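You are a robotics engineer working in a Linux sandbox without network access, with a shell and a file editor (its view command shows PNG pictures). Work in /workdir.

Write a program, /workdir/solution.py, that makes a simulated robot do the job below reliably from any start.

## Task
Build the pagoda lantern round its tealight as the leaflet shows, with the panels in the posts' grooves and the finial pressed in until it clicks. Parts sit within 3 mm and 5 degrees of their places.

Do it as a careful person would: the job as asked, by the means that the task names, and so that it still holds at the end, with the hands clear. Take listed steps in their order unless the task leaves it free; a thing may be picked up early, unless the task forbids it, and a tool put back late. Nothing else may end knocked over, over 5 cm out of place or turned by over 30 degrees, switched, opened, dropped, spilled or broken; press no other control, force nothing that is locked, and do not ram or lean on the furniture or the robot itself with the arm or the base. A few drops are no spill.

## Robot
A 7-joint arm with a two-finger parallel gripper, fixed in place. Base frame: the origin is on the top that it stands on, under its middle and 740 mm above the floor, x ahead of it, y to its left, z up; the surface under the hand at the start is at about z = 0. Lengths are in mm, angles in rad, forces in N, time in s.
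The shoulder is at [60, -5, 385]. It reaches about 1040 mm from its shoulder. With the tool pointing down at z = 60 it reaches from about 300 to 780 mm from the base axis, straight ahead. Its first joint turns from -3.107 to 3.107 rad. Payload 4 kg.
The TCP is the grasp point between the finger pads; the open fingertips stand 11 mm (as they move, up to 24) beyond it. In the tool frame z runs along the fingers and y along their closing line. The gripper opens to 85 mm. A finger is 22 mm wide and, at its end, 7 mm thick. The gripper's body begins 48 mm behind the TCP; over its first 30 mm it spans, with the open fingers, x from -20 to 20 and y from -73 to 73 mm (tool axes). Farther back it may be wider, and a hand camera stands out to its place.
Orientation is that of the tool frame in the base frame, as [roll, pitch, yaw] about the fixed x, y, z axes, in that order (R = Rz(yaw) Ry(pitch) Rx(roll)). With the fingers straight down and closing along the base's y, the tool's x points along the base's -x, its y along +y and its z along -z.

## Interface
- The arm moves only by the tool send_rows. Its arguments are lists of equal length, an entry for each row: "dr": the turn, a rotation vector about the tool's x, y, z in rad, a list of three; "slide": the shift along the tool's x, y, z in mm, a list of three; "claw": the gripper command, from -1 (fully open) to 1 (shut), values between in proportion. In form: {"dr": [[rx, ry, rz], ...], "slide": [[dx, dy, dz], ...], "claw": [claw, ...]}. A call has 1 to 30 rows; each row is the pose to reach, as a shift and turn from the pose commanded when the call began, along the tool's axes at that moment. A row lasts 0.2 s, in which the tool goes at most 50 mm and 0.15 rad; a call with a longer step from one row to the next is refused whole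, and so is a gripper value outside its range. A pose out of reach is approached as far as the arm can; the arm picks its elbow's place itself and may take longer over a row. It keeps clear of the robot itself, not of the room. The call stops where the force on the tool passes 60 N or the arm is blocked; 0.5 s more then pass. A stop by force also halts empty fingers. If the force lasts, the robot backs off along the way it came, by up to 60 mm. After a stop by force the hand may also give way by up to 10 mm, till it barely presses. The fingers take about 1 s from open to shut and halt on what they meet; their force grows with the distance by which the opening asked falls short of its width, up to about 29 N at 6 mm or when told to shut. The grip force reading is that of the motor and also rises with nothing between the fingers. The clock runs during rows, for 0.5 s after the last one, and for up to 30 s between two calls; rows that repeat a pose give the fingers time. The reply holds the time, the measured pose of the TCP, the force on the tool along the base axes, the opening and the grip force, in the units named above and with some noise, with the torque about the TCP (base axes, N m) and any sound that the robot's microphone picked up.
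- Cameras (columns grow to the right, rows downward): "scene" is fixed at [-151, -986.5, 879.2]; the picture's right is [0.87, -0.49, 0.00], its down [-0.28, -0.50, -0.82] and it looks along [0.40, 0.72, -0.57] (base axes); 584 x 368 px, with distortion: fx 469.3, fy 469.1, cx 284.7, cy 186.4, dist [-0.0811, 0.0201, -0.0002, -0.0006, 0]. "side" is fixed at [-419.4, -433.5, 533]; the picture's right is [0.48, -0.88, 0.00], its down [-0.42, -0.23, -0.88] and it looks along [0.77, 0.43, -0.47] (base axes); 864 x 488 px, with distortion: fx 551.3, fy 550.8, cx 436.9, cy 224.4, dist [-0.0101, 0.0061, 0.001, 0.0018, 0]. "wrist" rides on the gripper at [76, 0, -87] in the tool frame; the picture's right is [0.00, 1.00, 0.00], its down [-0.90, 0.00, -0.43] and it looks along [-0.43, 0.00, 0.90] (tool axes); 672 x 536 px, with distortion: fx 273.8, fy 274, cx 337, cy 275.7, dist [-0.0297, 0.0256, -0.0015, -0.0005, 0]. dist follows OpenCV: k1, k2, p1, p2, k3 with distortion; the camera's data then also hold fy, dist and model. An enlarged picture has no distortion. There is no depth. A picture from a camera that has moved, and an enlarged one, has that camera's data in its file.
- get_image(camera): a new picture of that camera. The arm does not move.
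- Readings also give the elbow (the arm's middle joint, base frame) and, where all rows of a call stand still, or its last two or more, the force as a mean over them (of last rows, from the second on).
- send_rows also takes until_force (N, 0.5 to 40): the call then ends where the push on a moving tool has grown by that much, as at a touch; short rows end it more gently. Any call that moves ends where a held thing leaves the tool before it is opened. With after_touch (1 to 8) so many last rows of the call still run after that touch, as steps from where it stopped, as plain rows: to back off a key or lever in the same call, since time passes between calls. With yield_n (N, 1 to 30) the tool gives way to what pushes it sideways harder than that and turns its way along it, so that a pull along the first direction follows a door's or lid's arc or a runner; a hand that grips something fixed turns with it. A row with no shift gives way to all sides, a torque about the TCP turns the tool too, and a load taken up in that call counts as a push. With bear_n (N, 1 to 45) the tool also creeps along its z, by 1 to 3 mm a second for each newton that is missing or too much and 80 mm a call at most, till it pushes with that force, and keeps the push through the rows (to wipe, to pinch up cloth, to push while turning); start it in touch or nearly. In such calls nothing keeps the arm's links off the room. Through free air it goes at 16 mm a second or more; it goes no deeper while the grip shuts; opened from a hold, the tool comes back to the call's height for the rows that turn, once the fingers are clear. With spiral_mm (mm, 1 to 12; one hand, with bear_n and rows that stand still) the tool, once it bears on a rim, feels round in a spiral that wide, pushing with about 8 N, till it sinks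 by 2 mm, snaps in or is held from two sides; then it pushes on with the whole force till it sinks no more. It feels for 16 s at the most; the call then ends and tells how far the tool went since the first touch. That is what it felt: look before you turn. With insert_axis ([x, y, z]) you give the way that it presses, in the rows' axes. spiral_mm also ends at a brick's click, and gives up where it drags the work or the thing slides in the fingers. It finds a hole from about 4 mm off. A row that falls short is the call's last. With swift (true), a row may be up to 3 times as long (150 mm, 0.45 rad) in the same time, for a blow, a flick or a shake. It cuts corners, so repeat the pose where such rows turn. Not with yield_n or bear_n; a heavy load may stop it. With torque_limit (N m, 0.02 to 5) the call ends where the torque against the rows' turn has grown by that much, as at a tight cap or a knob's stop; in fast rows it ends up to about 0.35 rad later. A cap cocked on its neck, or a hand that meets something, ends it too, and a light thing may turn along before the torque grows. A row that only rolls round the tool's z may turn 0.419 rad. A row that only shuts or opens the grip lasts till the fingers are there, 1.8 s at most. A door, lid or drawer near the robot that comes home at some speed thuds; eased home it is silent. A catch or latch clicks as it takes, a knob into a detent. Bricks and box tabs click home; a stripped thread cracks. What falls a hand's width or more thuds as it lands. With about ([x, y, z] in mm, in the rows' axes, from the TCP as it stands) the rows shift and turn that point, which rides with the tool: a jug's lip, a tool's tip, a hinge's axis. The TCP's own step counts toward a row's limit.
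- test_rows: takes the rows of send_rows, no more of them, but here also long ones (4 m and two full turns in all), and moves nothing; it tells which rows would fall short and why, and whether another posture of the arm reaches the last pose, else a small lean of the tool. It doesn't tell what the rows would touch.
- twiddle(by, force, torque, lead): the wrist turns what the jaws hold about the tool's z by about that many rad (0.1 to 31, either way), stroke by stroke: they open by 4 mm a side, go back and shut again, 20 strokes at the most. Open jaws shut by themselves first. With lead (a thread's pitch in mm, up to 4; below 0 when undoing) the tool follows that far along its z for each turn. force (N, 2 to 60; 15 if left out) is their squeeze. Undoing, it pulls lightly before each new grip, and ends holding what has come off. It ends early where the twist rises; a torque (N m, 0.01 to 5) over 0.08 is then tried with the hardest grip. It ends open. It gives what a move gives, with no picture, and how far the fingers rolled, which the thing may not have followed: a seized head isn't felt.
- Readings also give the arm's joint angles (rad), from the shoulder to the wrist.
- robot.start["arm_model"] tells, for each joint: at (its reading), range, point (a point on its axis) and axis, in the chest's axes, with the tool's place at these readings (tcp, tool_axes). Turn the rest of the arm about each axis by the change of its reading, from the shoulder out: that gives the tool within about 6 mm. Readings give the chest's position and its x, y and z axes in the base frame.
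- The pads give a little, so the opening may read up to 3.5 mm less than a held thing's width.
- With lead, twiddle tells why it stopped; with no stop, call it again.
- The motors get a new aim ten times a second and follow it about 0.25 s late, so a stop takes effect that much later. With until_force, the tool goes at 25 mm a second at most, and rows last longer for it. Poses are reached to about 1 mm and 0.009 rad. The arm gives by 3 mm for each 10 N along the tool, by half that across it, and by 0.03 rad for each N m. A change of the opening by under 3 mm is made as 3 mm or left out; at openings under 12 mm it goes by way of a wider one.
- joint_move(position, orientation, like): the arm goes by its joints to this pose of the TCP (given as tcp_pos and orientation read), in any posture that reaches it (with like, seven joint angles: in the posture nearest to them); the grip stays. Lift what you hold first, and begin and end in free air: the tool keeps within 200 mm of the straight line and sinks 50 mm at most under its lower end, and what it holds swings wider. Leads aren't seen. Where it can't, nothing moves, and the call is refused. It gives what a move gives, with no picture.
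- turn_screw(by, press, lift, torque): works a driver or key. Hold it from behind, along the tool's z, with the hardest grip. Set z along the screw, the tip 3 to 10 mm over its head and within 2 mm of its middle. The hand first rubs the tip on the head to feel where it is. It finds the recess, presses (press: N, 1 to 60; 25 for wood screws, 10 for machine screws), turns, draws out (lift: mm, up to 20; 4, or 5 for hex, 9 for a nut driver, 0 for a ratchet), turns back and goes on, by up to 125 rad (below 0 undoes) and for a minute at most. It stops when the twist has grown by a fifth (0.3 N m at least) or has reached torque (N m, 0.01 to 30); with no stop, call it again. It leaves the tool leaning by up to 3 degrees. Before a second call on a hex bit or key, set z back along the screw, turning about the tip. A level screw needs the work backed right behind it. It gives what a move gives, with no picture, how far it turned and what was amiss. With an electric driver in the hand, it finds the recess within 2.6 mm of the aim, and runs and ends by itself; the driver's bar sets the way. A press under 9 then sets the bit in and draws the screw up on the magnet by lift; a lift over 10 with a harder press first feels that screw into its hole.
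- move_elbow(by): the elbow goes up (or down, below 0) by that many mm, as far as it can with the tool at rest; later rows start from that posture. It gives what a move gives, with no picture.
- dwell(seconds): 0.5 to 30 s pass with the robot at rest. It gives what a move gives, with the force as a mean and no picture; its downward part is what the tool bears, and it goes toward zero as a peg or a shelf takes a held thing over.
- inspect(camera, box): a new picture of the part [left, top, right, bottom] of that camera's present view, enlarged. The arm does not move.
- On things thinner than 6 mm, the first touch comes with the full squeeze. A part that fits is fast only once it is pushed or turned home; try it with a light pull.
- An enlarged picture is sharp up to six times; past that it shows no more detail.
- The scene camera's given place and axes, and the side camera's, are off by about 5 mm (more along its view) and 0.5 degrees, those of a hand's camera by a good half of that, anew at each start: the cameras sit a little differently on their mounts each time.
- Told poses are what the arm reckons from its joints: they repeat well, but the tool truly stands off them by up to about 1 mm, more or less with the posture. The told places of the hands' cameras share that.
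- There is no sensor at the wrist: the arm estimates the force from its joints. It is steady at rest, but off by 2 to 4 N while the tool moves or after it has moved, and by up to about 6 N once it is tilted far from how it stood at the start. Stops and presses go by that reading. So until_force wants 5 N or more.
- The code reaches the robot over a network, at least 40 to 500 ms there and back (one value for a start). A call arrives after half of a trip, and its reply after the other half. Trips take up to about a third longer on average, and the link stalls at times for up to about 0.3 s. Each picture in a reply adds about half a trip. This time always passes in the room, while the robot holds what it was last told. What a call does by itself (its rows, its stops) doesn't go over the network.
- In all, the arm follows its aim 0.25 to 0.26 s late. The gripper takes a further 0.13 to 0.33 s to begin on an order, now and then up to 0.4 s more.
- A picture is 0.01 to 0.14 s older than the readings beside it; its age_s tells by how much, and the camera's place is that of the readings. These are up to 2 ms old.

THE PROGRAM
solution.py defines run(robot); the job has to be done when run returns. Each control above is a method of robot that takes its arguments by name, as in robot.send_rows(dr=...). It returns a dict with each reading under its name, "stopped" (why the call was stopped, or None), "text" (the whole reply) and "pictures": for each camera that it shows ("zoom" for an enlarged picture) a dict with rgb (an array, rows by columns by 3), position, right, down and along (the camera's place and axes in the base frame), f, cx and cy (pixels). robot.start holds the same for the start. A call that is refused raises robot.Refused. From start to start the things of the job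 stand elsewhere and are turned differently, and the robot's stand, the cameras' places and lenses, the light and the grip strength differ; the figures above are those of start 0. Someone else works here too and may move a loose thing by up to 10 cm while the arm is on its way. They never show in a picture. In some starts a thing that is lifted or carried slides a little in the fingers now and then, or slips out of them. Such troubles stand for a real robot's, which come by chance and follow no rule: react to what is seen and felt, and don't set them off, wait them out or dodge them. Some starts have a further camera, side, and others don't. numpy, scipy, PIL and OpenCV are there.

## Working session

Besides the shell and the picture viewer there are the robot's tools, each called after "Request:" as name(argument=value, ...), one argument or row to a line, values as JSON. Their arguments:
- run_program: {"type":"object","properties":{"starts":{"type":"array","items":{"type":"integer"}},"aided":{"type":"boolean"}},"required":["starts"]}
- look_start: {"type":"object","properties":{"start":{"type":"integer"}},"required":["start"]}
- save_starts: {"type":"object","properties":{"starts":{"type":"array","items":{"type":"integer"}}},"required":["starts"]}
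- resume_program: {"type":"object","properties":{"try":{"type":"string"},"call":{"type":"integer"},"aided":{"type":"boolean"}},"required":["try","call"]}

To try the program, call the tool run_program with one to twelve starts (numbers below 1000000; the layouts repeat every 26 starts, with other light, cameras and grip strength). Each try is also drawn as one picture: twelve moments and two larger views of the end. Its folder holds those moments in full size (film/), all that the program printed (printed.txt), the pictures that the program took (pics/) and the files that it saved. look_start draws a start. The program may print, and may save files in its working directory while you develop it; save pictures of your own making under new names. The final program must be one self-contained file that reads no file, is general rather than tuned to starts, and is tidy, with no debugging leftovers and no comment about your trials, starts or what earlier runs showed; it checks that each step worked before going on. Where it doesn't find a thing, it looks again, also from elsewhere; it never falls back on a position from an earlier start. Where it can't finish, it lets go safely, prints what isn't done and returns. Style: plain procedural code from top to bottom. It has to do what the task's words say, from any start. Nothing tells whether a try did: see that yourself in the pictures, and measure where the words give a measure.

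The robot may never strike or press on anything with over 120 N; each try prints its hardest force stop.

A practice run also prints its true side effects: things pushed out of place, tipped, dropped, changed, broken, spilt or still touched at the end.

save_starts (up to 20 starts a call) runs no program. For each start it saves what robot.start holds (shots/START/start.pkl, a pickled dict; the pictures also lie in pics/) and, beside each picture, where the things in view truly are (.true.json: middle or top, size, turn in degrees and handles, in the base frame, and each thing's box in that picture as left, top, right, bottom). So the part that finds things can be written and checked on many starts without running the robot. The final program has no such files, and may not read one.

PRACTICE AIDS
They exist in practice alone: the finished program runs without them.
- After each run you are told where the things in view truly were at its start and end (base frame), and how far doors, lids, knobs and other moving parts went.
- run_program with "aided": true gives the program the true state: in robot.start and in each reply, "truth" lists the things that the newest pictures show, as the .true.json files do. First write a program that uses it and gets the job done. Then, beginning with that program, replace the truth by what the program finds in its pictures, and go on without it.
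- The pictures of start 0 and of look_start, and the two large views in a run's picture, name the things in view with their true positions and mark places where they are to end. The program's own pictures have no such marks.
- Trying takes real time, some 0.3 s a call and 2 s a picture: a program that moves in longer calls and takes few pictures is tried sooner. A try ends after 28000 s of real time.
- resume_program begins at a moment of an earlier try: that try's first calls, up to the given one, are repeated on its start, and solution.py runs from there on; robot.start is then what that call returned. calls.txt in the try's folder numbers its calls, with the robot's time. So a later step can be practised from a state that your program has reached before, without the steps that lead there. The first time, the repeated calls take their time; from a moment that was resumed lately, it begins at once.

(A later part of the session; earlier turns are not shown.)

```bash
cd /workdir && cat dev/src/50_arm.py dev/src/55_spot.py
```

```text
# ---------------------------------------------------------------- the arm

SHOULDER, UPPER_ARM, FOREARM, HAND = np.array([60.0, 0.0, 385.0]), 421.0, 314.0, 309.5
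FLIP, FINGER_BALLS, MAST_TURN = np.diag([1.0, -1.0, -1.0]), 32, 1.35
FIRST_STEPS = np.pad([(0, 0, 0), (0, 0, 70), (0, 50, 0), (0, 0, 130), (0, -50, 0), (12, 20, 0), (-12, 20, 0)], ((0, 0), (0, 3)))


def posture(hands):
    """Joint angles in rad, the wrist's distance from the shoulder, and the elbow. The elbow is up;
    toward the mast the first joint stays at MAST_TURN and the forearm swings on."""
    wrist = hands[:, :3, 3] - HAND * hands[:, :3, 2] - SHOULDER
    span = norm(wrist)
    d = np.clip(span, 150, UPPER_ARM + FOREARM - 1)
    q = np.zeros((len(hands), 7))
    q[:, 0] = np.minimum(np.arctan2(wrist[:, 1], wrist[:, 0]), MAST_TURN)
    q[:, 3] = np.arccos((d * d - UPPER_ARM ** 2 - FOREARM ** 2) / (2 * UPPER_ARM * FOREARM))
    ahead = wrist[:, 0] * np.cos(q[:, 0]) + wrist[:, 1] * np.sin(q[:, 0])
    along = (UPPER_ARM + FOREARM * np.cos(q[:, 3])) * span / d
    q[:, 1] = np.arctan2(ahead, wrist[:, 2]) - np.arccos(np.clip(along / np.hypot(ahead, wrist[:, 2]), -1, 1))
    upper_arm = Rotation.from_euler('ZY', q[:, :2])
    beyond = upper_arm.inv().apply(wrist)
    q[:, 2] = -np.arctan2(beyond[:, 1], beyond[:, 0])
    M = (upper_arm * Rotation.from_euler('ZY', q[:, 2:4] * (-1, 1))).inv().as_matrix() @ hands[:, :3, :3]
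    q[:, 4] = -np.arctan2(M[:, 1, 2], M[:, 0, 2])
    q[:, 5] = np.arccos(np.clip(M[:, 2, 2], -1, 1))
    q[:, 6] = -np.arctan2(-M[:, 2, 1], M[:, 2, 0])
    return q, span, SHOULDER + upper_arm.apply(UPPER_ARM * Z)


def slack(hands):
    """How far these poses are from the arm's limits, in mm or about that; below 0 is out of reach."""
    q, span, _ = posture(hands)
    bent = np.min([2.0 - q[:, 5], q[:, 5] - 0.2, 2.9 - np.abs(q[:, 6]), 2.3 - np.abs(q[:, 4])], axis=0)
    straight = np.minimum(0.7 - q[:, 5], 2.4 - np.abs(wrap(q[:, 4] + q[:, 6], 2 * np.pi)))
    angles = np.min([np.maximum(bent, np.minimum(straight, 0.1)), 2.1 + q[:, 0], 2 * (q[:, 1] - 0.08), 0.65 + q[:, 2]], axis=0)
    return np.min([span - 255, 728 - span, 100 * angles], axis=0)


def hand_balls(gap):
    """The hand as balls (x, y, z, radius) in the tool's frame; the fingers' ends come first."""
    tip, inner = fingertip(gap), gap / 2
    balls = [(x, s * (inner + 3.7), tip - z, 3.7) for s in (1, -1) for x in (-7.6, 0, 7.6) for z in (3.4, 13, 23, 33)]
    balls += [(x, s * (inner + 8), tip - z, 6) for s in (1, -1) for x in (-4, 4) for z in (14, 27)]
    for s in (1, -1):
        balls += [(x, s * (inner + y), tip - z, 11) for x in (-9, 9) for y, z in ((11, 46), (21, 50))]
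        balls += [(0, s * min(inner + 28, 54), -52, 21), (0, s * 50, -78, 22), (62, s * 25, -150, 26)]
    balls += [(0, 0, -68, 21), (0, 0, -105, 43), (80, 0, -100, 23), (52, 0, -112, 20), (-42, 0, -110, 20)]
    return np.array(balls + [(0, 0, z, 48) for z in (-145, -190, -235, -275, -HAND)])


def part_balls(name, grip):
    """A held part as small balls along the edges of its hull, in the tool's frame."""
    points = apply(grip, box_edges(hull(name), 32))
    return np.c_[points, np.zeros(len(points))]


def clearance(hands, balls, skip=()):
    """The least room of the hand's balls and the forearm at each of these poses."""
    elbow = posture(hands)[2]
    wrist = hands[:, :3, 3] - HAND * hands[:, :3, 2]
    points = balls[:, :3] @ hands[:, :3, :3].transpose(0, 2, 1) + hands[:, None, :3, 3]
    along = (elbow - SHOULDER)[:, None] / UPPER_ARM
    nearest = SHOULDER + along * np.clip(((points - SHOULDER) * along).sum(axis=2), 0, UPPER_ARM)[..., None]
    own = (norm(points - nearest) - balls[:, 3] - 55).min(axis=1)
    forearm = wrist[:, None] + np.linspace(0.2, 1, 5)[:, None] * (elbow - wrist)[:, None]
    room = room_at(np.concatenate([points, forearm], axis=1), np.r_[balls[:, 3], np.full(5, 50.0)], skip)
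    return np.minimum(room.min(axis=1), own)


def tool_axes(angles):
    """The tool's axes at these joint angles, which are told more finely than its orientation."""
    model, R = S['model'], Rotation.identity()
    for axis, now, then in zip(model['axis'], angles, model['at']):
        R = R * Rotation.from_rotvec(np.array(axis) * (now - then))
    return (R * Rotation.from_matrix(np.array(model['tool_axes']).T)).as_matrix()


def steer():
    """Draw the reckoned aim of the arm toward the hand: a little within the joints' play, else wholly."""
    d = untwist(inv(S['aim']) @ S['hand'])
    gains = 0.25 + 0.75 * np.array([step_up(norm(d[:3]), 0.9, 1.6), step_up(norm(d[3:]), 0.007, 0.014)])
    S['aim'] = S['aim'] @ twist(d * np.repeat(gains, 3))


def note(reply, passed=None):
    """Take in the readings after a move through these poses. Gives the reason if it was stopped."""
    S['hand'] = pose(*reply['tcp_pos'])
    S['hand'][:3, :3] = tool_axes(reply['joint angles'])
    S['gap'], S['reply'] = reply['finger_gap'], reply
    S['clicked'] |= any(sound in str(reply.get('heard')) for sound in ('snap', 'click'))
    if passed is None:
        S['aim'] = S['hand']
    elif reply['stopped']:
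        passed = np.concatenate([line(a, b, 0.5, 0.01) for a, b in zip([S['aim']] + passed, passed)])
        S['aim'] = passed[norm(passed[:, :3, 3] - S['hand'][:3, 3]).argmin()]
    else:
        S['aim'] = passed[-1]
    steer()
    return reply['stopped']


def follow(hands, **options):
    """Move through poses that lie a row apart and come to rest. Gives the reason if the move was stopped."""
    hands = list(hands) + [hands[-1]] * 3
    while hands:
        hands[:1] = line(S['aim'], hands[0], 45, 0.14)
        rows = np.array([untwist(inv(S['aim']) @ T) for T in hands[:30]])
        count = int(np.argmax(np.r_[norm(rows[:, 3:]) > 2.6, True]))
        reply = S['robot'].send_rows(dr=rows[:count, 3:].tolist(), slide=rows[:count, :3].tolist(),
                                     claw=[S['claw']] * count, **options)
        if note(reply, hands[:count]):
            return reply['stopped']
        hands = hands[count:]
    return None


def line(start, end, step=30.0, turn=0.12):
    d = untwist(inv(start) @ end)
    count = int(max(1, np.ceil(norm(d[:3]) / step), np.ceil(norm(d[3:]) / turn)))
    return np.array([start @ twist(d * (k + 1) / count) for k in range(count)])


def go(end, step=30.0, **options):
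    return follow(line(S['aim'], end, step), **options)


def set_gap(gap):
    """Ask for an opening and wait till the fingers are there or have met something."""
    S['claw'] = float(np.clip(1 - gap / 42.5, -1, 1))
    for _ in range(3):
        before = S['gap']
        follow([S['aim']])
        if abs(S['gap'] - gap) < 1.2 or abs(S['gap'] - before) < 0.3:
            break


def polar(T):
    """A pose as bearing and distance from the shoulder, height, two tilts and a spin."""
    bearing = heading(T[:3, 3] - SHOULDER)
    R = pose(yaw=-bearing)[:3, :3] @ T[:3, :3] @ FLIP
    swing = np.degrees(turn_between(Z, R[:, 2]))
    spin = heading(Rotation.from_rotvec(-swing, degrees=True).apply(R[:, 0]))
    return np.array([bearing, norm(T[:2, 3] - SHOULDER[:2]), T[2, 3], swing[0], swing[1], spin])


def from_polar(c):
    zero = np.zeros(len(c))
    turn = Rotation.from_rotvec(c[:, :1] * Z, degrees=True)
    hands = np.tile(np.eye(4), (len(c), 1, 1))
    hands[:, :3, :3] = (turn * Rotation.from_rotvec(np.c_[c[:, 3:5], zero], degrees=True)
                        * Rotation.from_rotvec(c[:, 5:] * Z, degrees=True)).as_matrix() @ FLIP
    hands[:, :3, 3] = turn.apply(np.c_[c[:, 1], zero, c[:, 2]]) + SHOULDER * (1, 1, 0)
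    return hands


def lifted(c, height, pull, keep):
    """That pose raised to the height, drawn in, with less tilt, and brought within reach."""
    c = np.r_[c[0], c[1] - pull, max(c[2], height), keep * c[3:5], c[5]]
    rise = c[2] + HAND * np.cos(np.radians(norm(c[3:5]))) - SHOULDER[2]
    behind = HAND * np.sin(np.radians(c[4]))
    c[1] = np.clip(c[1] + behind, 290 + 75 * step_up(rise, 150, 330), np.sqrt(705 ** 2 - rise ** 2)) - behind
    return c


def path_through(stops):
    rows = [stops[0][None]]
    for a, b in zip(stops, stops[1:]):
        d = b - a
        shift = norm(np.r_[np.radians(d[0]) * max(a[1], b[1]), d[1:3]])
        turn = abs(d[0] + d[5]) + np.radians(max(norm(a[3:5]), norm(b[3:5]))) * abs(d[0]) + norm(d[3:5])
        count = int(np.ceil(max(shift / 32, turn / 7, abs(d[0]) / 7, abs(d[5]) / 7)))
        rows.append(a + d * np.arange(1, count + 1)[:, None] / max(count, 1))
    return from_polar(np.vstack(rows))


def best_path(options, ends, balls, skip):
    """The first of these lists of stops that keeps ample room, else the best one, and its rating.
    Near the journey's ends a path may be as tight as they are."""
    tight, least = clearance(ends, balls, skip), min(0, slack(ends)[0]) - 1
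    best, best_rating = None, -np.inf
    for stops in options:
        hands = path_through(stops)
        if slack(hands).min() < least:
            continue
        fine = np.concatenate([hands, hands[1:]])
        fine[len(hands):, :3, 3] = (hands[1:, :3, 3] + hands[:-1, :3, 3]) / 2
        room = clearance(fine, balls, skip)
        wanted = (tight + 0.15 * norm(fine[:, None, :3, 3] - ends[:, :3, 3])).min(axis=1)
        rating = (room - np.minimum(wanted, 22)).min()
        if rating > best_rating and (room > np.minimum(wanted - 3, 2)).all():
            best, best_rating = stops, rating
        if best_rating > -3:
            break
    return best, best_rating


def route(start, end, balls, skip=()):
    """A path of rows between two poses that keeps clear of everything, or None."""
    a, b, ends = polar(start), polar(end), np.array([start, end])
    lowest = 150 + (balls[:, 2] + balls[:, 3]).max()
    direct = norm(start[:3, 3] - end[:3, 3]) < 130 or min(a[2], b[2]) > lowest
    best, best_rating = best_path([[a, b]] * bool(direct), ends, balls, skip)
    for height in np.arange(lowest, lowest + 190, 45):
        if best_rating > -3:
            break
        up, down = (best_path([[c, c + step, lifted(c + step, height, pull, keep)] for step in FIRST_STEPS for pull in (0, 100, 200)
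                               for keep in (0, 1)[:1 + (norm(c[3:5]) > 8)]], ends, balls, skip)[0] for c in (a, b))
        if up and down:
            detours = [[]] + [[lifted(c, height, pull, 0) for c in (up[-1], down[-1])] for pull in (0, 100, 200, 300)]
            stops, rating = best_path([up + detour + down[::-1] for detour in detours], ends, balls, skip)
            if rating > best_rating:
                best, best_rating = stops, rating
    return path_through(best)[1:] if best else None


def load_balls():
    """The balls of the hand as it is now, with what it holds, and the things that they leave out."""
    held = S['held']
    if held is None:
        return hand_balls(max(S['gap'], 42.5 * (1 - S['claw']))), ()
    return np.vstack([hand_balls(S['gap']), part_balls(held['name'], S['grip'])]), (held,)


def straighten():
    """Take the usual posture by a joint move that ends where the hand is. False if that is refused."""
    try:
        note(S['robot'].joint_move(position=S['reply']['tcp_pos'], like=posture(S['hand'][None])[0][0].tolist(),
                                   orientation=Rotation.from_matrix(S['hand'][:3, :3]).as_euler('xyz').tolist()))
    except S['robot'].Refused:
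        return False
    return True


def mind_elbow():
    """Bring the elbow away from the mast, or back up over the hand."""
    if S['reply']['joint angles'][0] > MAST_TURN + 0.15 and clearance(S['hand'][None], *load_balls())[0] > 25:
        straighten()
    for _ in range(2):
        turn, _, swing = S['reply']['joint angles'][:3]
        if swing > (0.3 if turn > MAST_TURN else 0.5) or (swing < -0.5 and turn < 1):
            try:
                note(S['robot'].move_elbow(by=250), [S['aim']])
            except S['robot'].Refused:
                break


def travel(end):
    """Go to a pose by a clear route. False if there is none or the arm did not get there.
    The elbow swings out as the hand spins, so it is minded before the descent, and often near the mast."""
    hands = route(S['hand'], end, *load_balls())
    if hands is None or not len(hands):
        return hands is not None
    q = posture(hands)[0]
    spun = np.cumsum(np.abs(wrap(np.diff(q[:, 4] + q[:, 6]), 2 * np.pi)) * (q[1:, 0] > 0.9))
    descent = len(hands) - int(np.argmax(hands[::-1, 2, 3] > hands[:, 2, 3].max() - 1))
    cuts = {descent, *(np.flatnonzero(np.diff(spun // 0.8)) + 2)}
    for leg in np.split(hands, sorted(cut for cut in cuts if cut < len(hands) - 2)):
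        if follow(leg):
            return False
        mind_elbow()
    return norm(S['hand'][:3, 3] - end[:3, 3]) < 10


def draw_in():
    """From where the hand stands at first, go up and inward, unwind the wrist and straighten the arm."""
    here, wrist = polar(S['hand']), np.degrees(S['reply']['joint angles'][6])
    here[5] = wrist + wrap(here[5] - wrist)
    there = np.r_[np.clip(here[0], -50, 50), 400, max(here[2], 380), 0, 0, np.clip(here[5], -110, 110)]
    follow(path_through([here, there])[1:])
    if not straighten():
        mind_elbow()


# ---------------------------------------------------------------- finding parts in wide pictures
# How a part may rest: its pose, how far a turn changes its looks, and a level slice through it
# as its colour, its height, the half sizes of its outline and those of a hole in it.

RESTS = {
    'plinth': [(pose(), 90, 'pale', 24, (68, 68), (15, 15))],
    'tealight': [(pose(), 0, 'pale', 15, (17, 17), (0, 0))],
    'post': [(pose(z=RACK_FLOOR), 0, 'navy', 105, (8, 8), (0, 0))],
    'panel': [(pose(z=RACK_FLOOR), 180, 'pale', 102, (39, 3), (0, 0))],
    'large roof': [(pose(), 90, 'blue', 14, (76, 76), (22, 22))],
    'upper storey': [(pose(), 90, 'pale', 48, (21, 21), (0, 0))],
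    'small roof': [(pose(), 90, 'blue', 12, (50, 50), (10, 10))],
    'finial': [(pose(-20.6, 0, 16.3, pitch=105), 180, 'gold', 10, (17, 8), (0, 0))],
    'holder': [(pose(), 0, 'pit', 18, (3, 3), (0, 0))]}
SLICE = 2.5
# The poses in which a part rests on bare table.
LIES = {'tealight': [pose(), pose(-8, 0, 19, pitch=90)], 'post': [pose(), pose(-58, 0, 8, pitch=90)],
        'panel': [pose(0, 49, 1.5, roll=90)], 'large roof': [pose()], 'upper storey': [pose(), pose(-25, 0, 21, pitch=90)],
        'small roof': [pose()], 'finial': [RESTS['finial'][0][0]]}


def level_slice(pics, paint, z):
    """How much each place at that height shows the colour, as a mean over the pictures."""
    size = int(MAP_CELLS[1] * CELL / SLICE), int(MAP_CELLS[0] * CELL / SLICE)
    total, count = np.zeros(size[::-1], np.float32), np.zeros(size[::-1], np.float32)
    plane = np.array([[0, SLICE, MAP_CORNER[0]], [SLICE, 0, MAP_CORNER[1]], [0, 0, z], [0, 0, 1]])
    for pic in pics:
        lens = np.array([[pic['f'], 0, pic['centre'][0]], [0, pic['f'], pic['centre'][1]], [0, 0, 1]])
        to_pixels = lens @ (inv(eye(pic)) @ plane)[:3]
        ahead = np.add.outer(to_pixels[2, 1] * np.arange(size[1]), to_pixels[2, 0] * np.arange(size[0])) + to_pixels[2, 2] > 0
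        mask = unmasked(pic)
        both = cv2.warpPerspective(np.dstack([colour(pic, paint) * mask, mask]), to_pixels, size,
                                   flags=cv2.INTER_LINEAR | cv2.WARP_INVERSE_MAP)
        total += both[..., 0] * ahead
        count += both[..., 1] * ahead
    return np.where(count > 0.5, total / np.maximum(count, 0.5), 0.2).astype(np.float32)


def likeness(level, outer, hole, yaw):
    """By how much the colour within the outline passes that beside it and in its hole."""
    reach = int((norm(np.array(outer)) + 16) / SLICE)
    steps = np.arange(-reach, reach + 1) * SLICE
    local = np.stack(np.meshgrid(steps, steps, indexing='ij'), axis=-1) @ pose(yaw=yaw)[:2, :2]
    beyond = np.abs(local) - outer
    in_hole = (np.abs(local) < hole).all(axis=2)
    zones = [(beyond <= 0).all(axis=2) & ~in_hole] + [in_hole] * (hole[0] > 0)
    zones += [(beyond[..., 1 - i] <= 3) & (beyond[..., i] > 3) & (beyond[..., i] < 13) & (s * local[..., i] > 0)
              for i in (0, 1) for s in (1, -1)]
    means = np.array([cv2.filter2D(level, -1, (zone / zone.sum()).astype(np.float32)) for zone in zones])
    return means[0] - 0.6 * means[1:].max(axis=0) - 0.4 * means[1:].mean(axis=0)


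def guesses(pics, name, count, near=None, radius=0.0, floor=0.0):
    """The poses at which the pictures' colours look most like the part, as (score, pose)."""
    ground = grid_points(SLICE)
    distance = norm(ground - SHOULDER * (1, 1, 0))
    allowed = (distance < 880) & (ground[..., 0] - SHOULDER[0] > -0.5 * distance) & (np.kron(S['walls'], np.ones((4, 4))) > 0)
    allowed &= (np.abs(ground[..., :2] - PLATE[:2]) > PLATE[3:5] - 10).any(axis=2)
    if near is not None:
        allowed &= norm(ground[..., :2] - near[:2]) < radius
    for other in S['things']:
        if other is not S['held']:
            close = allowed & (norm(ground - other['pose'][:3, 3] * (1, 1, 0)) < 130)
            allowed[close] = box_distance(ground[close], other['pose'], hull(other['name']) + (0, 0, 0, 0, 0, 300)) > 4
    found = []
    for rest, period, paint, z, outer, hole in RESTS[name]:
        level = level_slice(pics, paint, floor + z)
        yaws = np.arange(0, max(period, 1), 7.5)
        scores = np.array([likeness(level, outer, hole, yaw) for yaw in yaws])
        best = np.where(allowed, scores.max(axis=0), 0)
        for _ in range(count):
            i, j = np.unravel_index(best.argmax(), best.shape)
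            if best[i, j] > 0.12:
                found.append((float(best[i, j]), pose(*ground[i, j, :2], floor, yaws[scores[:, i, j].argmax()]) @ rest))
            best[norm(ground - ground[i, j]) < max(max(outer), 22)] = 0
    return sorted(found, key=lambda guess: -guess[0])[:count]


def fresh_colour(pic, name):
    """Above 0 where the picture shows the part's colour, below 0 where it doesn't, and 0 where the
    view is barred or something known has that colour."""
    paint, shown = MODELS[name]['colour'], unmasked(pic)
    known = np.zeros_like(shown)
    uv = project(pic, MAP_CORNER + np.argwhere(S['distance'] == 0) * CELL)
    known[tuple(np.rint(uv[within(pic, uv)]).astype(int).T[::-1])] = 1
    known = cv2.dilate(known, np.ones((17, 17)))
    for thing in S['things']:
        if thing['name'] != 'holder' and (paint in ('pale', MODELS[thing['name']]['colour']) or 'roof' in thing['name']):
            for box in apply(thing['pose'], corners(hull(thing['name']) + (0, 0, 0, 2, 2, 2))):
                fill_box(known, pic, box, 1)
    value = colour(pic, paint) - 0.45
    return np.where(value > 0, value * (1 - known), 1.5 * value) * shown


def fallen_guesses(pics, name, near, radius, step):
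    """Poses of any tilt at which the part would cover the most of its colour that nothing known accounts for."""
    rng, fields = np.random.default_rng(0), [fresh_colour(pic, name) for pic in pics]

    def evidence(points):
        uvs = [project(pic, points) for pic in pics]
        seen = [within(pic, uv) for pic, uv in zip(pics, uvs)]
        return sum(lookup(field, uv) * there for field, uv, there in zip(fields, uvs, seen)) / np.maximum(sum(seen), 3)

    def merit(R, t):
        points = inner @ R.as_matrix().transpose(0, 2, 1) + t[:, None]
        lowest = points[..., 2].min(axis=1)
        return evidence(points).mean(axis=1) - 0.02 * np.maximum(1 - lowest, 0) - 0.004 * np.maximum(lowest - 30, 0)

    ground = grid_points(step).reshape(-1, 3)
    ground = ground[(norm(ground[:, :2] - near[:2]) < radius) & (ndimage.map_coordinates(S['walls'], ((ground - MAP_CORNER) / CELL).T[:2], order=0) > 0)]
    seeds = np.vstack([ground[evidence(ground + z * Z) > 0.12] + z * Z for z in step * np.arange(0.5, 20)])
    if not len(seeds):
        return []
    inner = box_edges(hull(name) - (0, 0, 0, 2.5, 2.5, 2.5) * (hull(name) > 3), 9)
    inner = inner[rng.permutation(len(inner))[:48]]
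    centre, count = inner.mean(axis=0), 24000
    inner -= centre
    level = Rotation.from_matrix([rest[:3, :3] for rest in LIES[name]])[rng.integers(len(LIES[name]), size=count // 2)]
    R = Rotation.concatenate([Rotation.from_rotvec(rng.uniform(0, 2 * np.pi, (count // 2, 1)) * Z) * level,
                              Rotation.from_quat(rng.normal(size=(count // 2, 4)))])
    t = seeds[rng.integers(len(seeds), size=count)] - R.apply(inner[rng.integers(len(inner), size=count)])
    kept = np.argsort(-merit(R, t))[:200]
    R, t = R[kept], t[kept]
    for scale in (10, 8, 6, 4, 3, 2, 1.5):
        change = rng.normal(size=(200, 40, 6)) * scale * (np.arange(40) / 40)[:, None]
        R = Rotation.from_rotvec(change[..., 3:].reshape(-1, 3) / norm(inner).max()) * R[np.repeat(np.arange(200), 40)]
        t = (t[:, None] + change[..., :3]).reshape(-1, 3)
        merits = merit(R, t).reshape(200, 40)
        kept = np.arange(200) * 40 + merits.argmax(axis=1)
        R, t, merits = R[kept], t[kept], merits.max(axis=1)
    found = []
    for k in np.argsort(-merits):
        T = twist(np.r_[t[k], R[k].as_rotvec()]) @ pose(*-centre)
        points = apply(T, inner + centre)
        if merits[k] > 0.05 and all(norm(points[:, None] - other).min(axis=1).max() > 3 * step for _, other in found):
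            found.append((T, points))
    return [T for T, _ in found[:8]]
```

```bash
cd /workdir && cat dev/src/60_find.py
```

```text
# ---------------------------------------------------------------- looking

FINEST = 6.0  # pixels to a millimetre


def snap(points=None):
    """A picture from the hand, enlarged to these points if any are given."""
    if points is not None:
        height, width = S['lens']['rgb'].shape[:2]
        view = dict(S['lens'], hand=S['hand'])
        uv = np.clip(project(view, points), 0, (width, height))
        least = max(0.2, view['f'] / norm(points.mean(axis=0) - eye(view)[:3, 3]) / FINEST)
        half = np.array([width, height]) * np.clip(((np.ptp(uv, axis=0) + 16) / (width, height)).max(), least, 1) / 2
        centre = np.clip((uv.min(axis=0) + uv.max(axis=0)) / 2, half, (width, height) - half)
        if half[0] < 0.45 * width:
            box = np.rint(np.r_[centre - half, centre + half]).astype(int).tolist()
            return picture(S['robot'].inspect(camera='wrist', box=box)['pictures']['zoom'], True)
    return picture(S['robot'].get_image(camera='wrist')['pictures']['wrist'], True)


def outline(name, T, margin=0.0):
    return apply(T, corners(hull(name) + (0, 0, 0, margin, margin, 0))).reshape(-1, 3)


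def aimed(point, distance, yaw, lean):
    """The pose of the hand at which its camera looks at the point from that distance."""
    T = hand_pose((0, 0, 0), yaw, lean)
    camera = T @ S['mount']
    return shifted(T, point - camera[:3, 3] - distance * camera[:3, 2])


def clear_ones(hands, least):
    hands = np.array(hands)
    hands = hands[slack(hands) > 0]
    return hands[clearance(hands, *load_balls()) > least] if len(hands) else hands


def first_clear(hands, least=15.0):
    """Go to the first of these poses that is in reach and clear. False if there is none."""
    return any(travel(T) for T in clear_ones(hands, least)[:4])


def look_down_on(point, distance, spin=0.0):
    """Bring the hand's camera over a point, or as nearly over it as the room allows."""
    bearing = heading(point - SHOULDER)
    views = [(abs(lean + 25) + 0.15 * more + 0.1 * abs(turn), aimed(point, distance + more, bearing + spin + turn, lean))
             for lean in (-25, -15, -35, -5, -45, 5, 15, -55, 25) for more in (0, 60, 120, 190) for turn in (0, 50, -50, 100, -100, 150, -150)]
    return first_clear([T for _, T in sorted(views, key=lambda view: view[0])], 18)


def slimmed(pic):
    """The picture without what was worked out from it."""
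    return dict({key: pic[key] for key in ('f', 'centre', 'told', 'hand', 'gap')}, rgb=np.uint8(pic['rgb']))


def wide_picture():
    """A picture of all that the hand's camera sees, which also goes into the map."""
    pic = snap()
    S['wide'] = S['wide'][-15:] + [slimmed(pic)]
    map_walls([pic])
    carve([pic])
    return pic


def survey():
    """Wide pictures of the table from high above it, first facing the stand and then facing outward."""
    pics, here = [], polar(S['hand'])
    side, inward = np.copysign(1, here[0]), np.copysign(150, here[5])
    stations = [(50, 340, inward), (-50, 340, inward), (-75, 470, 0), (0, 470, 0), (75, 470, 0),
                (50, 600, 0), (20, 600, 0), (-20, 600, 0), (-50, 600, 0)]
    for bearing, radius, spin in stations:
        tilts = apply(pose(yaw=spin), -22 * Y)[:2]
        for _ in range(2):
            hands = from_polar(np.array([(side * bearing * share, radius - pull, 380, *tilts, spin) for share in (1, 0.8, 0.6, 0.4)
                                         for pull in (0, -40, -80, 50, 100, 150) if 300 < radius - pull < 620]))
            hands = clear_ones(hands, 25)[:1]
            if not len(hands) or (pics and norm(hands[0, :3, 3] - S['hand'][:3, 3]) < 60) or not travel(hands[0]):
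                break
            pics.append(wide_picture())
            log('survey', polar(S['hand']).round())
    return pics


def upright(T):
    """The level frame under that pose, turned like it."""
    axis = T[:3, 1] if abs(T[2, 1]) < 0.7 else np.cross(Z, T[:3, 0])
    return pose(*T[:3, 3], heading(axis) - 90)


def middle(thing):
    points = outline(thing['name'], thing['pose'])
    return (points.min(axis=0) + points.max(axis=0)) / 2


def in_rack(thing):
    standing = tilt(thing['pose']) < 8 and abs(thing['pose'][2, 3] - RACK_FLOOR) < 4
    return thing['name'] in ('post', 'panel') and standing and not thing.get('built')


def rack_round(thing):
    return upright(thing['pose']), np.array([block(*((27, 27) if thing['name'] == 'post' else (56, 42)), -RACK_FLOOR, RACK_TOP - RACK_FLOOR)])


def in_the_way(thing, skip=()):
    """The other things, as they may hide this one."""
    if S['held'] is not None:
        S['held']['pose'] = S['hand'] @ S['grip']
    others = [(other['pose'], MODELS[other['name']]['solids']) for other in S['things']
              if not any(other is left for left in (thing, *skip)) and norm(other['pose'][:2, 3] - thing['pose'][:2, 3]) < 260]
    return others + ([rack_round(thing)] if in_rack(thing) and thing is not S['held'] else [])


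def measure(thing, pic, shift, turn, turns=(0,), skip=()):
    """Fit a thing that rests on something level. Gives its pose and the share of its edges found."""
    name, frame = thing['name'], upright(thing['pose'])
    frame[:2, 3] = middle(thing)[:2]
    rock = 0.6 if in_rack(thing) or tilt(thing['pose']) > 3 else 0.15
    spread = (shift, shift, 0.5, rock, rock, turn if MODELS[name]['turns'] or tilt(thing['pose']) > 20 else 0.01)
    fits = [fit([pic], name, frame @ pose(yaw=a) @ inv(frame) @ thing['pose'], frame @ pose(yaw=a), spread, in_the_way(thing, skip))
            for a in turns]
    return max(fits, key=lambda found: found[1])[:2]


def well_seen(thing):
    """Whether the hand's camera, where it is, has a steep and free view of the thing."""
    view, points = dict(S['lens'], hand=S['hand'], gap=S['gap']), outline(thing['name'], thing['pose'], 10)
    ray = eye(view)[:3, 3] - middle(thing)
    return norm(ray) < 480 and ray[2] > 0.85 * norm(ray) and in_sight(view, points).all()


def examine(name, T):
    """Check a guess in an enlarged picture. Gives the thing, or None if it is something else."""
    thing = dict(name=name, pose=T)
    if not well_seen(thing):
        if not look_down_on(middle(thing), 330):
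            return None
        wide_picture()
    pic = snap(outline(name, T, 14))
    turns = {'post': (0, 30, 60), 'holder': (0, 22, 45, 67), 'finial': (0, 180)}.get(name, (0,))
    more = {'finial': range(0, 360, 30), 'panel': (0, 20, -20), 'tealight': (0,)}.get(name, (0, 22, 45, 67))
    for shift, turns in ((4, turns), (7, more)):
        thing['pose'] = measure(dict(thing, pose=T), pic, shift, 9, turns)[0]
        thing['pose'], share = measure(thing, pic, 1.2, 2.5)
        if share > 0.55 or name == 'holder':
            break
    log('examine', name, desc(T)[[0, 1, 5]], '->', desc(thing['pose']), share)
    return thing if share > 0.55 else None


def find(name, count, pics, near=None, radius=0.0):
    """Look for that many more parts of a kind, going by these wide pictures. Gives how many are still missing."""
    for score, T in guesses(pics, name, count + 4, near, radius):
        thing = examine(name, T) if count else None
        if thing and all(norm(middle(thing) - middle(other)) > 14 for other in S['things']):
            S['things'].append(thing)
            S['racks'] += [rack_round(thing)] * in_rack(thing)
            count -= 1
    return count


def look_from(point, distance, spin, lean, earlier):
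    """Aim the hand's camera at a point with about that spin and lean, but not as from the earlier poses."""
    bearing = heading(point - SHOULDER)
    options = [(abs(more) + 0.3 * abs(turn) + 0.3 * farther, aimed(point, distance + farther, bearing + spin + turn, lean + more))
               for farther in (0, 40, 90, 150) for more in (0, 12, -12, 24, 36) for turn in (0, 30, -30, 60, -60)]
    return first_clear([T for _, T in sorted(options, key=lambda option: option[0])
                        if all(norm(untwist(inv(T) @ other)[3:]) > 0.35 for other in earlier)], 18)


def calibrate(plinth):
    """Find where the hand's camera truly sits, from pictures of the plinth taken from several sides."""
    top, views = raised(plinth['pose'], PLINTH_TOP), []
    for spin, lean in ((0, -25), (110, -25), (110, 10), (0, 15), (-110, 10), (-110, -25)):
        if look_from(top[:3, 3], 190, spin, lean, [view[0] for view in views]):
            pic = snap(outline('plinth', plinth['pose'], 10))
            T = fit([pic], 'plinth', plinth['pose'], top, (5, 5, 4, 0.5, 0.5, 1.5), in_the_way(plinth))[0]
            T, share, information = fit([pic], 'plinth', T, T @ pose(z=PLINTH_TOP), (20, 20, 20, 5, 5, 5), in_the_way(plinth), False)
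            log('calibration view', desc(T), share)
            if share < 0.4:
                return False
            noise = 0.2 * inv(information) + np.diag(np.r_[[0.2] * 3, np.radians([0.04] * 3)] ** 2)
            views.append((pic['hand'], inv(eye(pic)) @ T @ pose(z=PLINTH_TOP), np.linalg.cholesky(inv(noise)).T))
    if len(views) < 3:
        return False
    top = upright(top)
    top[2, 3] = PLINTH_TOP
    spread = np.r_[[3.0] * 3, np.radians([0.4] * 3), 50, 50, 0.6, np.radians([0.15, 0.15, 20])]

    def misfit(x):
        mount, there = S['told mount'] @ twist(x[:6]), top @ twist(x[6:])
        return np.concatenate([root @ untwist(inv(hand @ mount @ seen) @ there) for hand, seen, root in views] + [x / spread])

    x = optimize.least_squares(misfit, np.zeros(12), x_scale=spread, loss='soft_l1', f_scale=2).x
    S['mount'], plinth['pose'] = S['told mount'] @ twist(x[:6]), top @ twist(x[6:]) @ pose(z=-PLINTH_TOP)
    log('mount', x[:3], np.degrees(x[3:6]), 'plinth', desc(plinth['pose']), 'misfit', np.abs(misfit(x)).max())
    return True


def loose(name):
    return [thing for thing in S['things'] if thing['name'] == name and not thing.get('built') and thing is not S['held']]


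def built(name):
    return [thing for thing in S['things'] if thing['name'] == name and thing.get('built')]


def forget(things):
    S['things'] = [thing for thing in S['things'] if not any(thing is other for other in things)]


def find_fallen(name, pics, point):
    """Look for one part in any pose round a point, in pictures from several sides. False if there is none."""
    centre, best, best_share = pose(*outline(name, np.eye(4)).mean(axis=0)), None, 0.55
    for T in fallen_guesses(pics, name, point, 260, 4.0):
        thing = dict(name=name, pose=T)
        others = in_the_way(thing)
        for spin in (0, 30, 60) if name == 'post' else (0,):
            there = T @ pose(yaw=spin)
            for spread in ((2.5, 2.5, 2.5, 5, 5, 8), (1, 1, 1, 2, 2, 3)):
                there, share, _ = fit(pics, name, there, there @ centre, spread, others)
            log('fallen', name, desc(there), share)
            if share > best_share and outline(name, there)[:, 2].min() > -5:
                best, best_share = there, share
    if best is not None:
        best = end_for_end(name, best) if name in LENGTH and tilt(best) > 90 else best
        S['things'].append(dict(name=name, pose=best @ pose(yaw=0 if MODELS[name]['turns'] else heading(best[2, :2]))))
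        log('FOUND', name, desc(best), tilt(best), best_share, middle(S['things'][-1]), 'true', true_of(S['things'][-1]))
    return best is not None


def find_round(name, count, point):
    """Look for that many parts round a point, standing or fallen. Gives how many are still missing."""
    pics, known = [], len(S['things'])
    for spin, lean in ((0, 5), (115, 5), (0, -35), (-115, 5)):
        if look_from(point, 290, spin, lean, [pic['hand'] for pic in pics]):
            pics.append(wide_picture())
    if len(pics) < 2:
        return count
    keep_scene(name, pics, point)  # dev
    count = find(name, count, pics, point, 330)
    for thing in S['things'][known:]:
        share = fit(pics, name, thing['pose'], thing['pose'], (1, 1, 1, 0.5, 0.5, 1), in_the_way(thing), False)[1]
        log('confirm', name, desc(thing['pose']), share)
        if share < 0.55 and norm(middle(thing) - point) < 150:
            forget([thing])
            count += 1
    while count and find_fallen(name, pics, point):
        count -= 1
    return count


def find_again(name, near):
    """Forget where the loose parts of a kind were and look for them anew, first round that point."""
    forget(loose(name))
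    missing = KIT[name] - len(built(name))
    set_gap(85)
    if near is not None:
        missing = find_round(name, missing, near)
    if missing:
        pics = survey()
        missing = find(name, missing, pics)
        for T in fallen_guesses(pics, name, SHOULDER, 850, 7.0)[:3] if missing else ():
            missing = missing and find_round(name, missing, middle(dict(name=name, pose=T)))
    return bool(loose(name))
```

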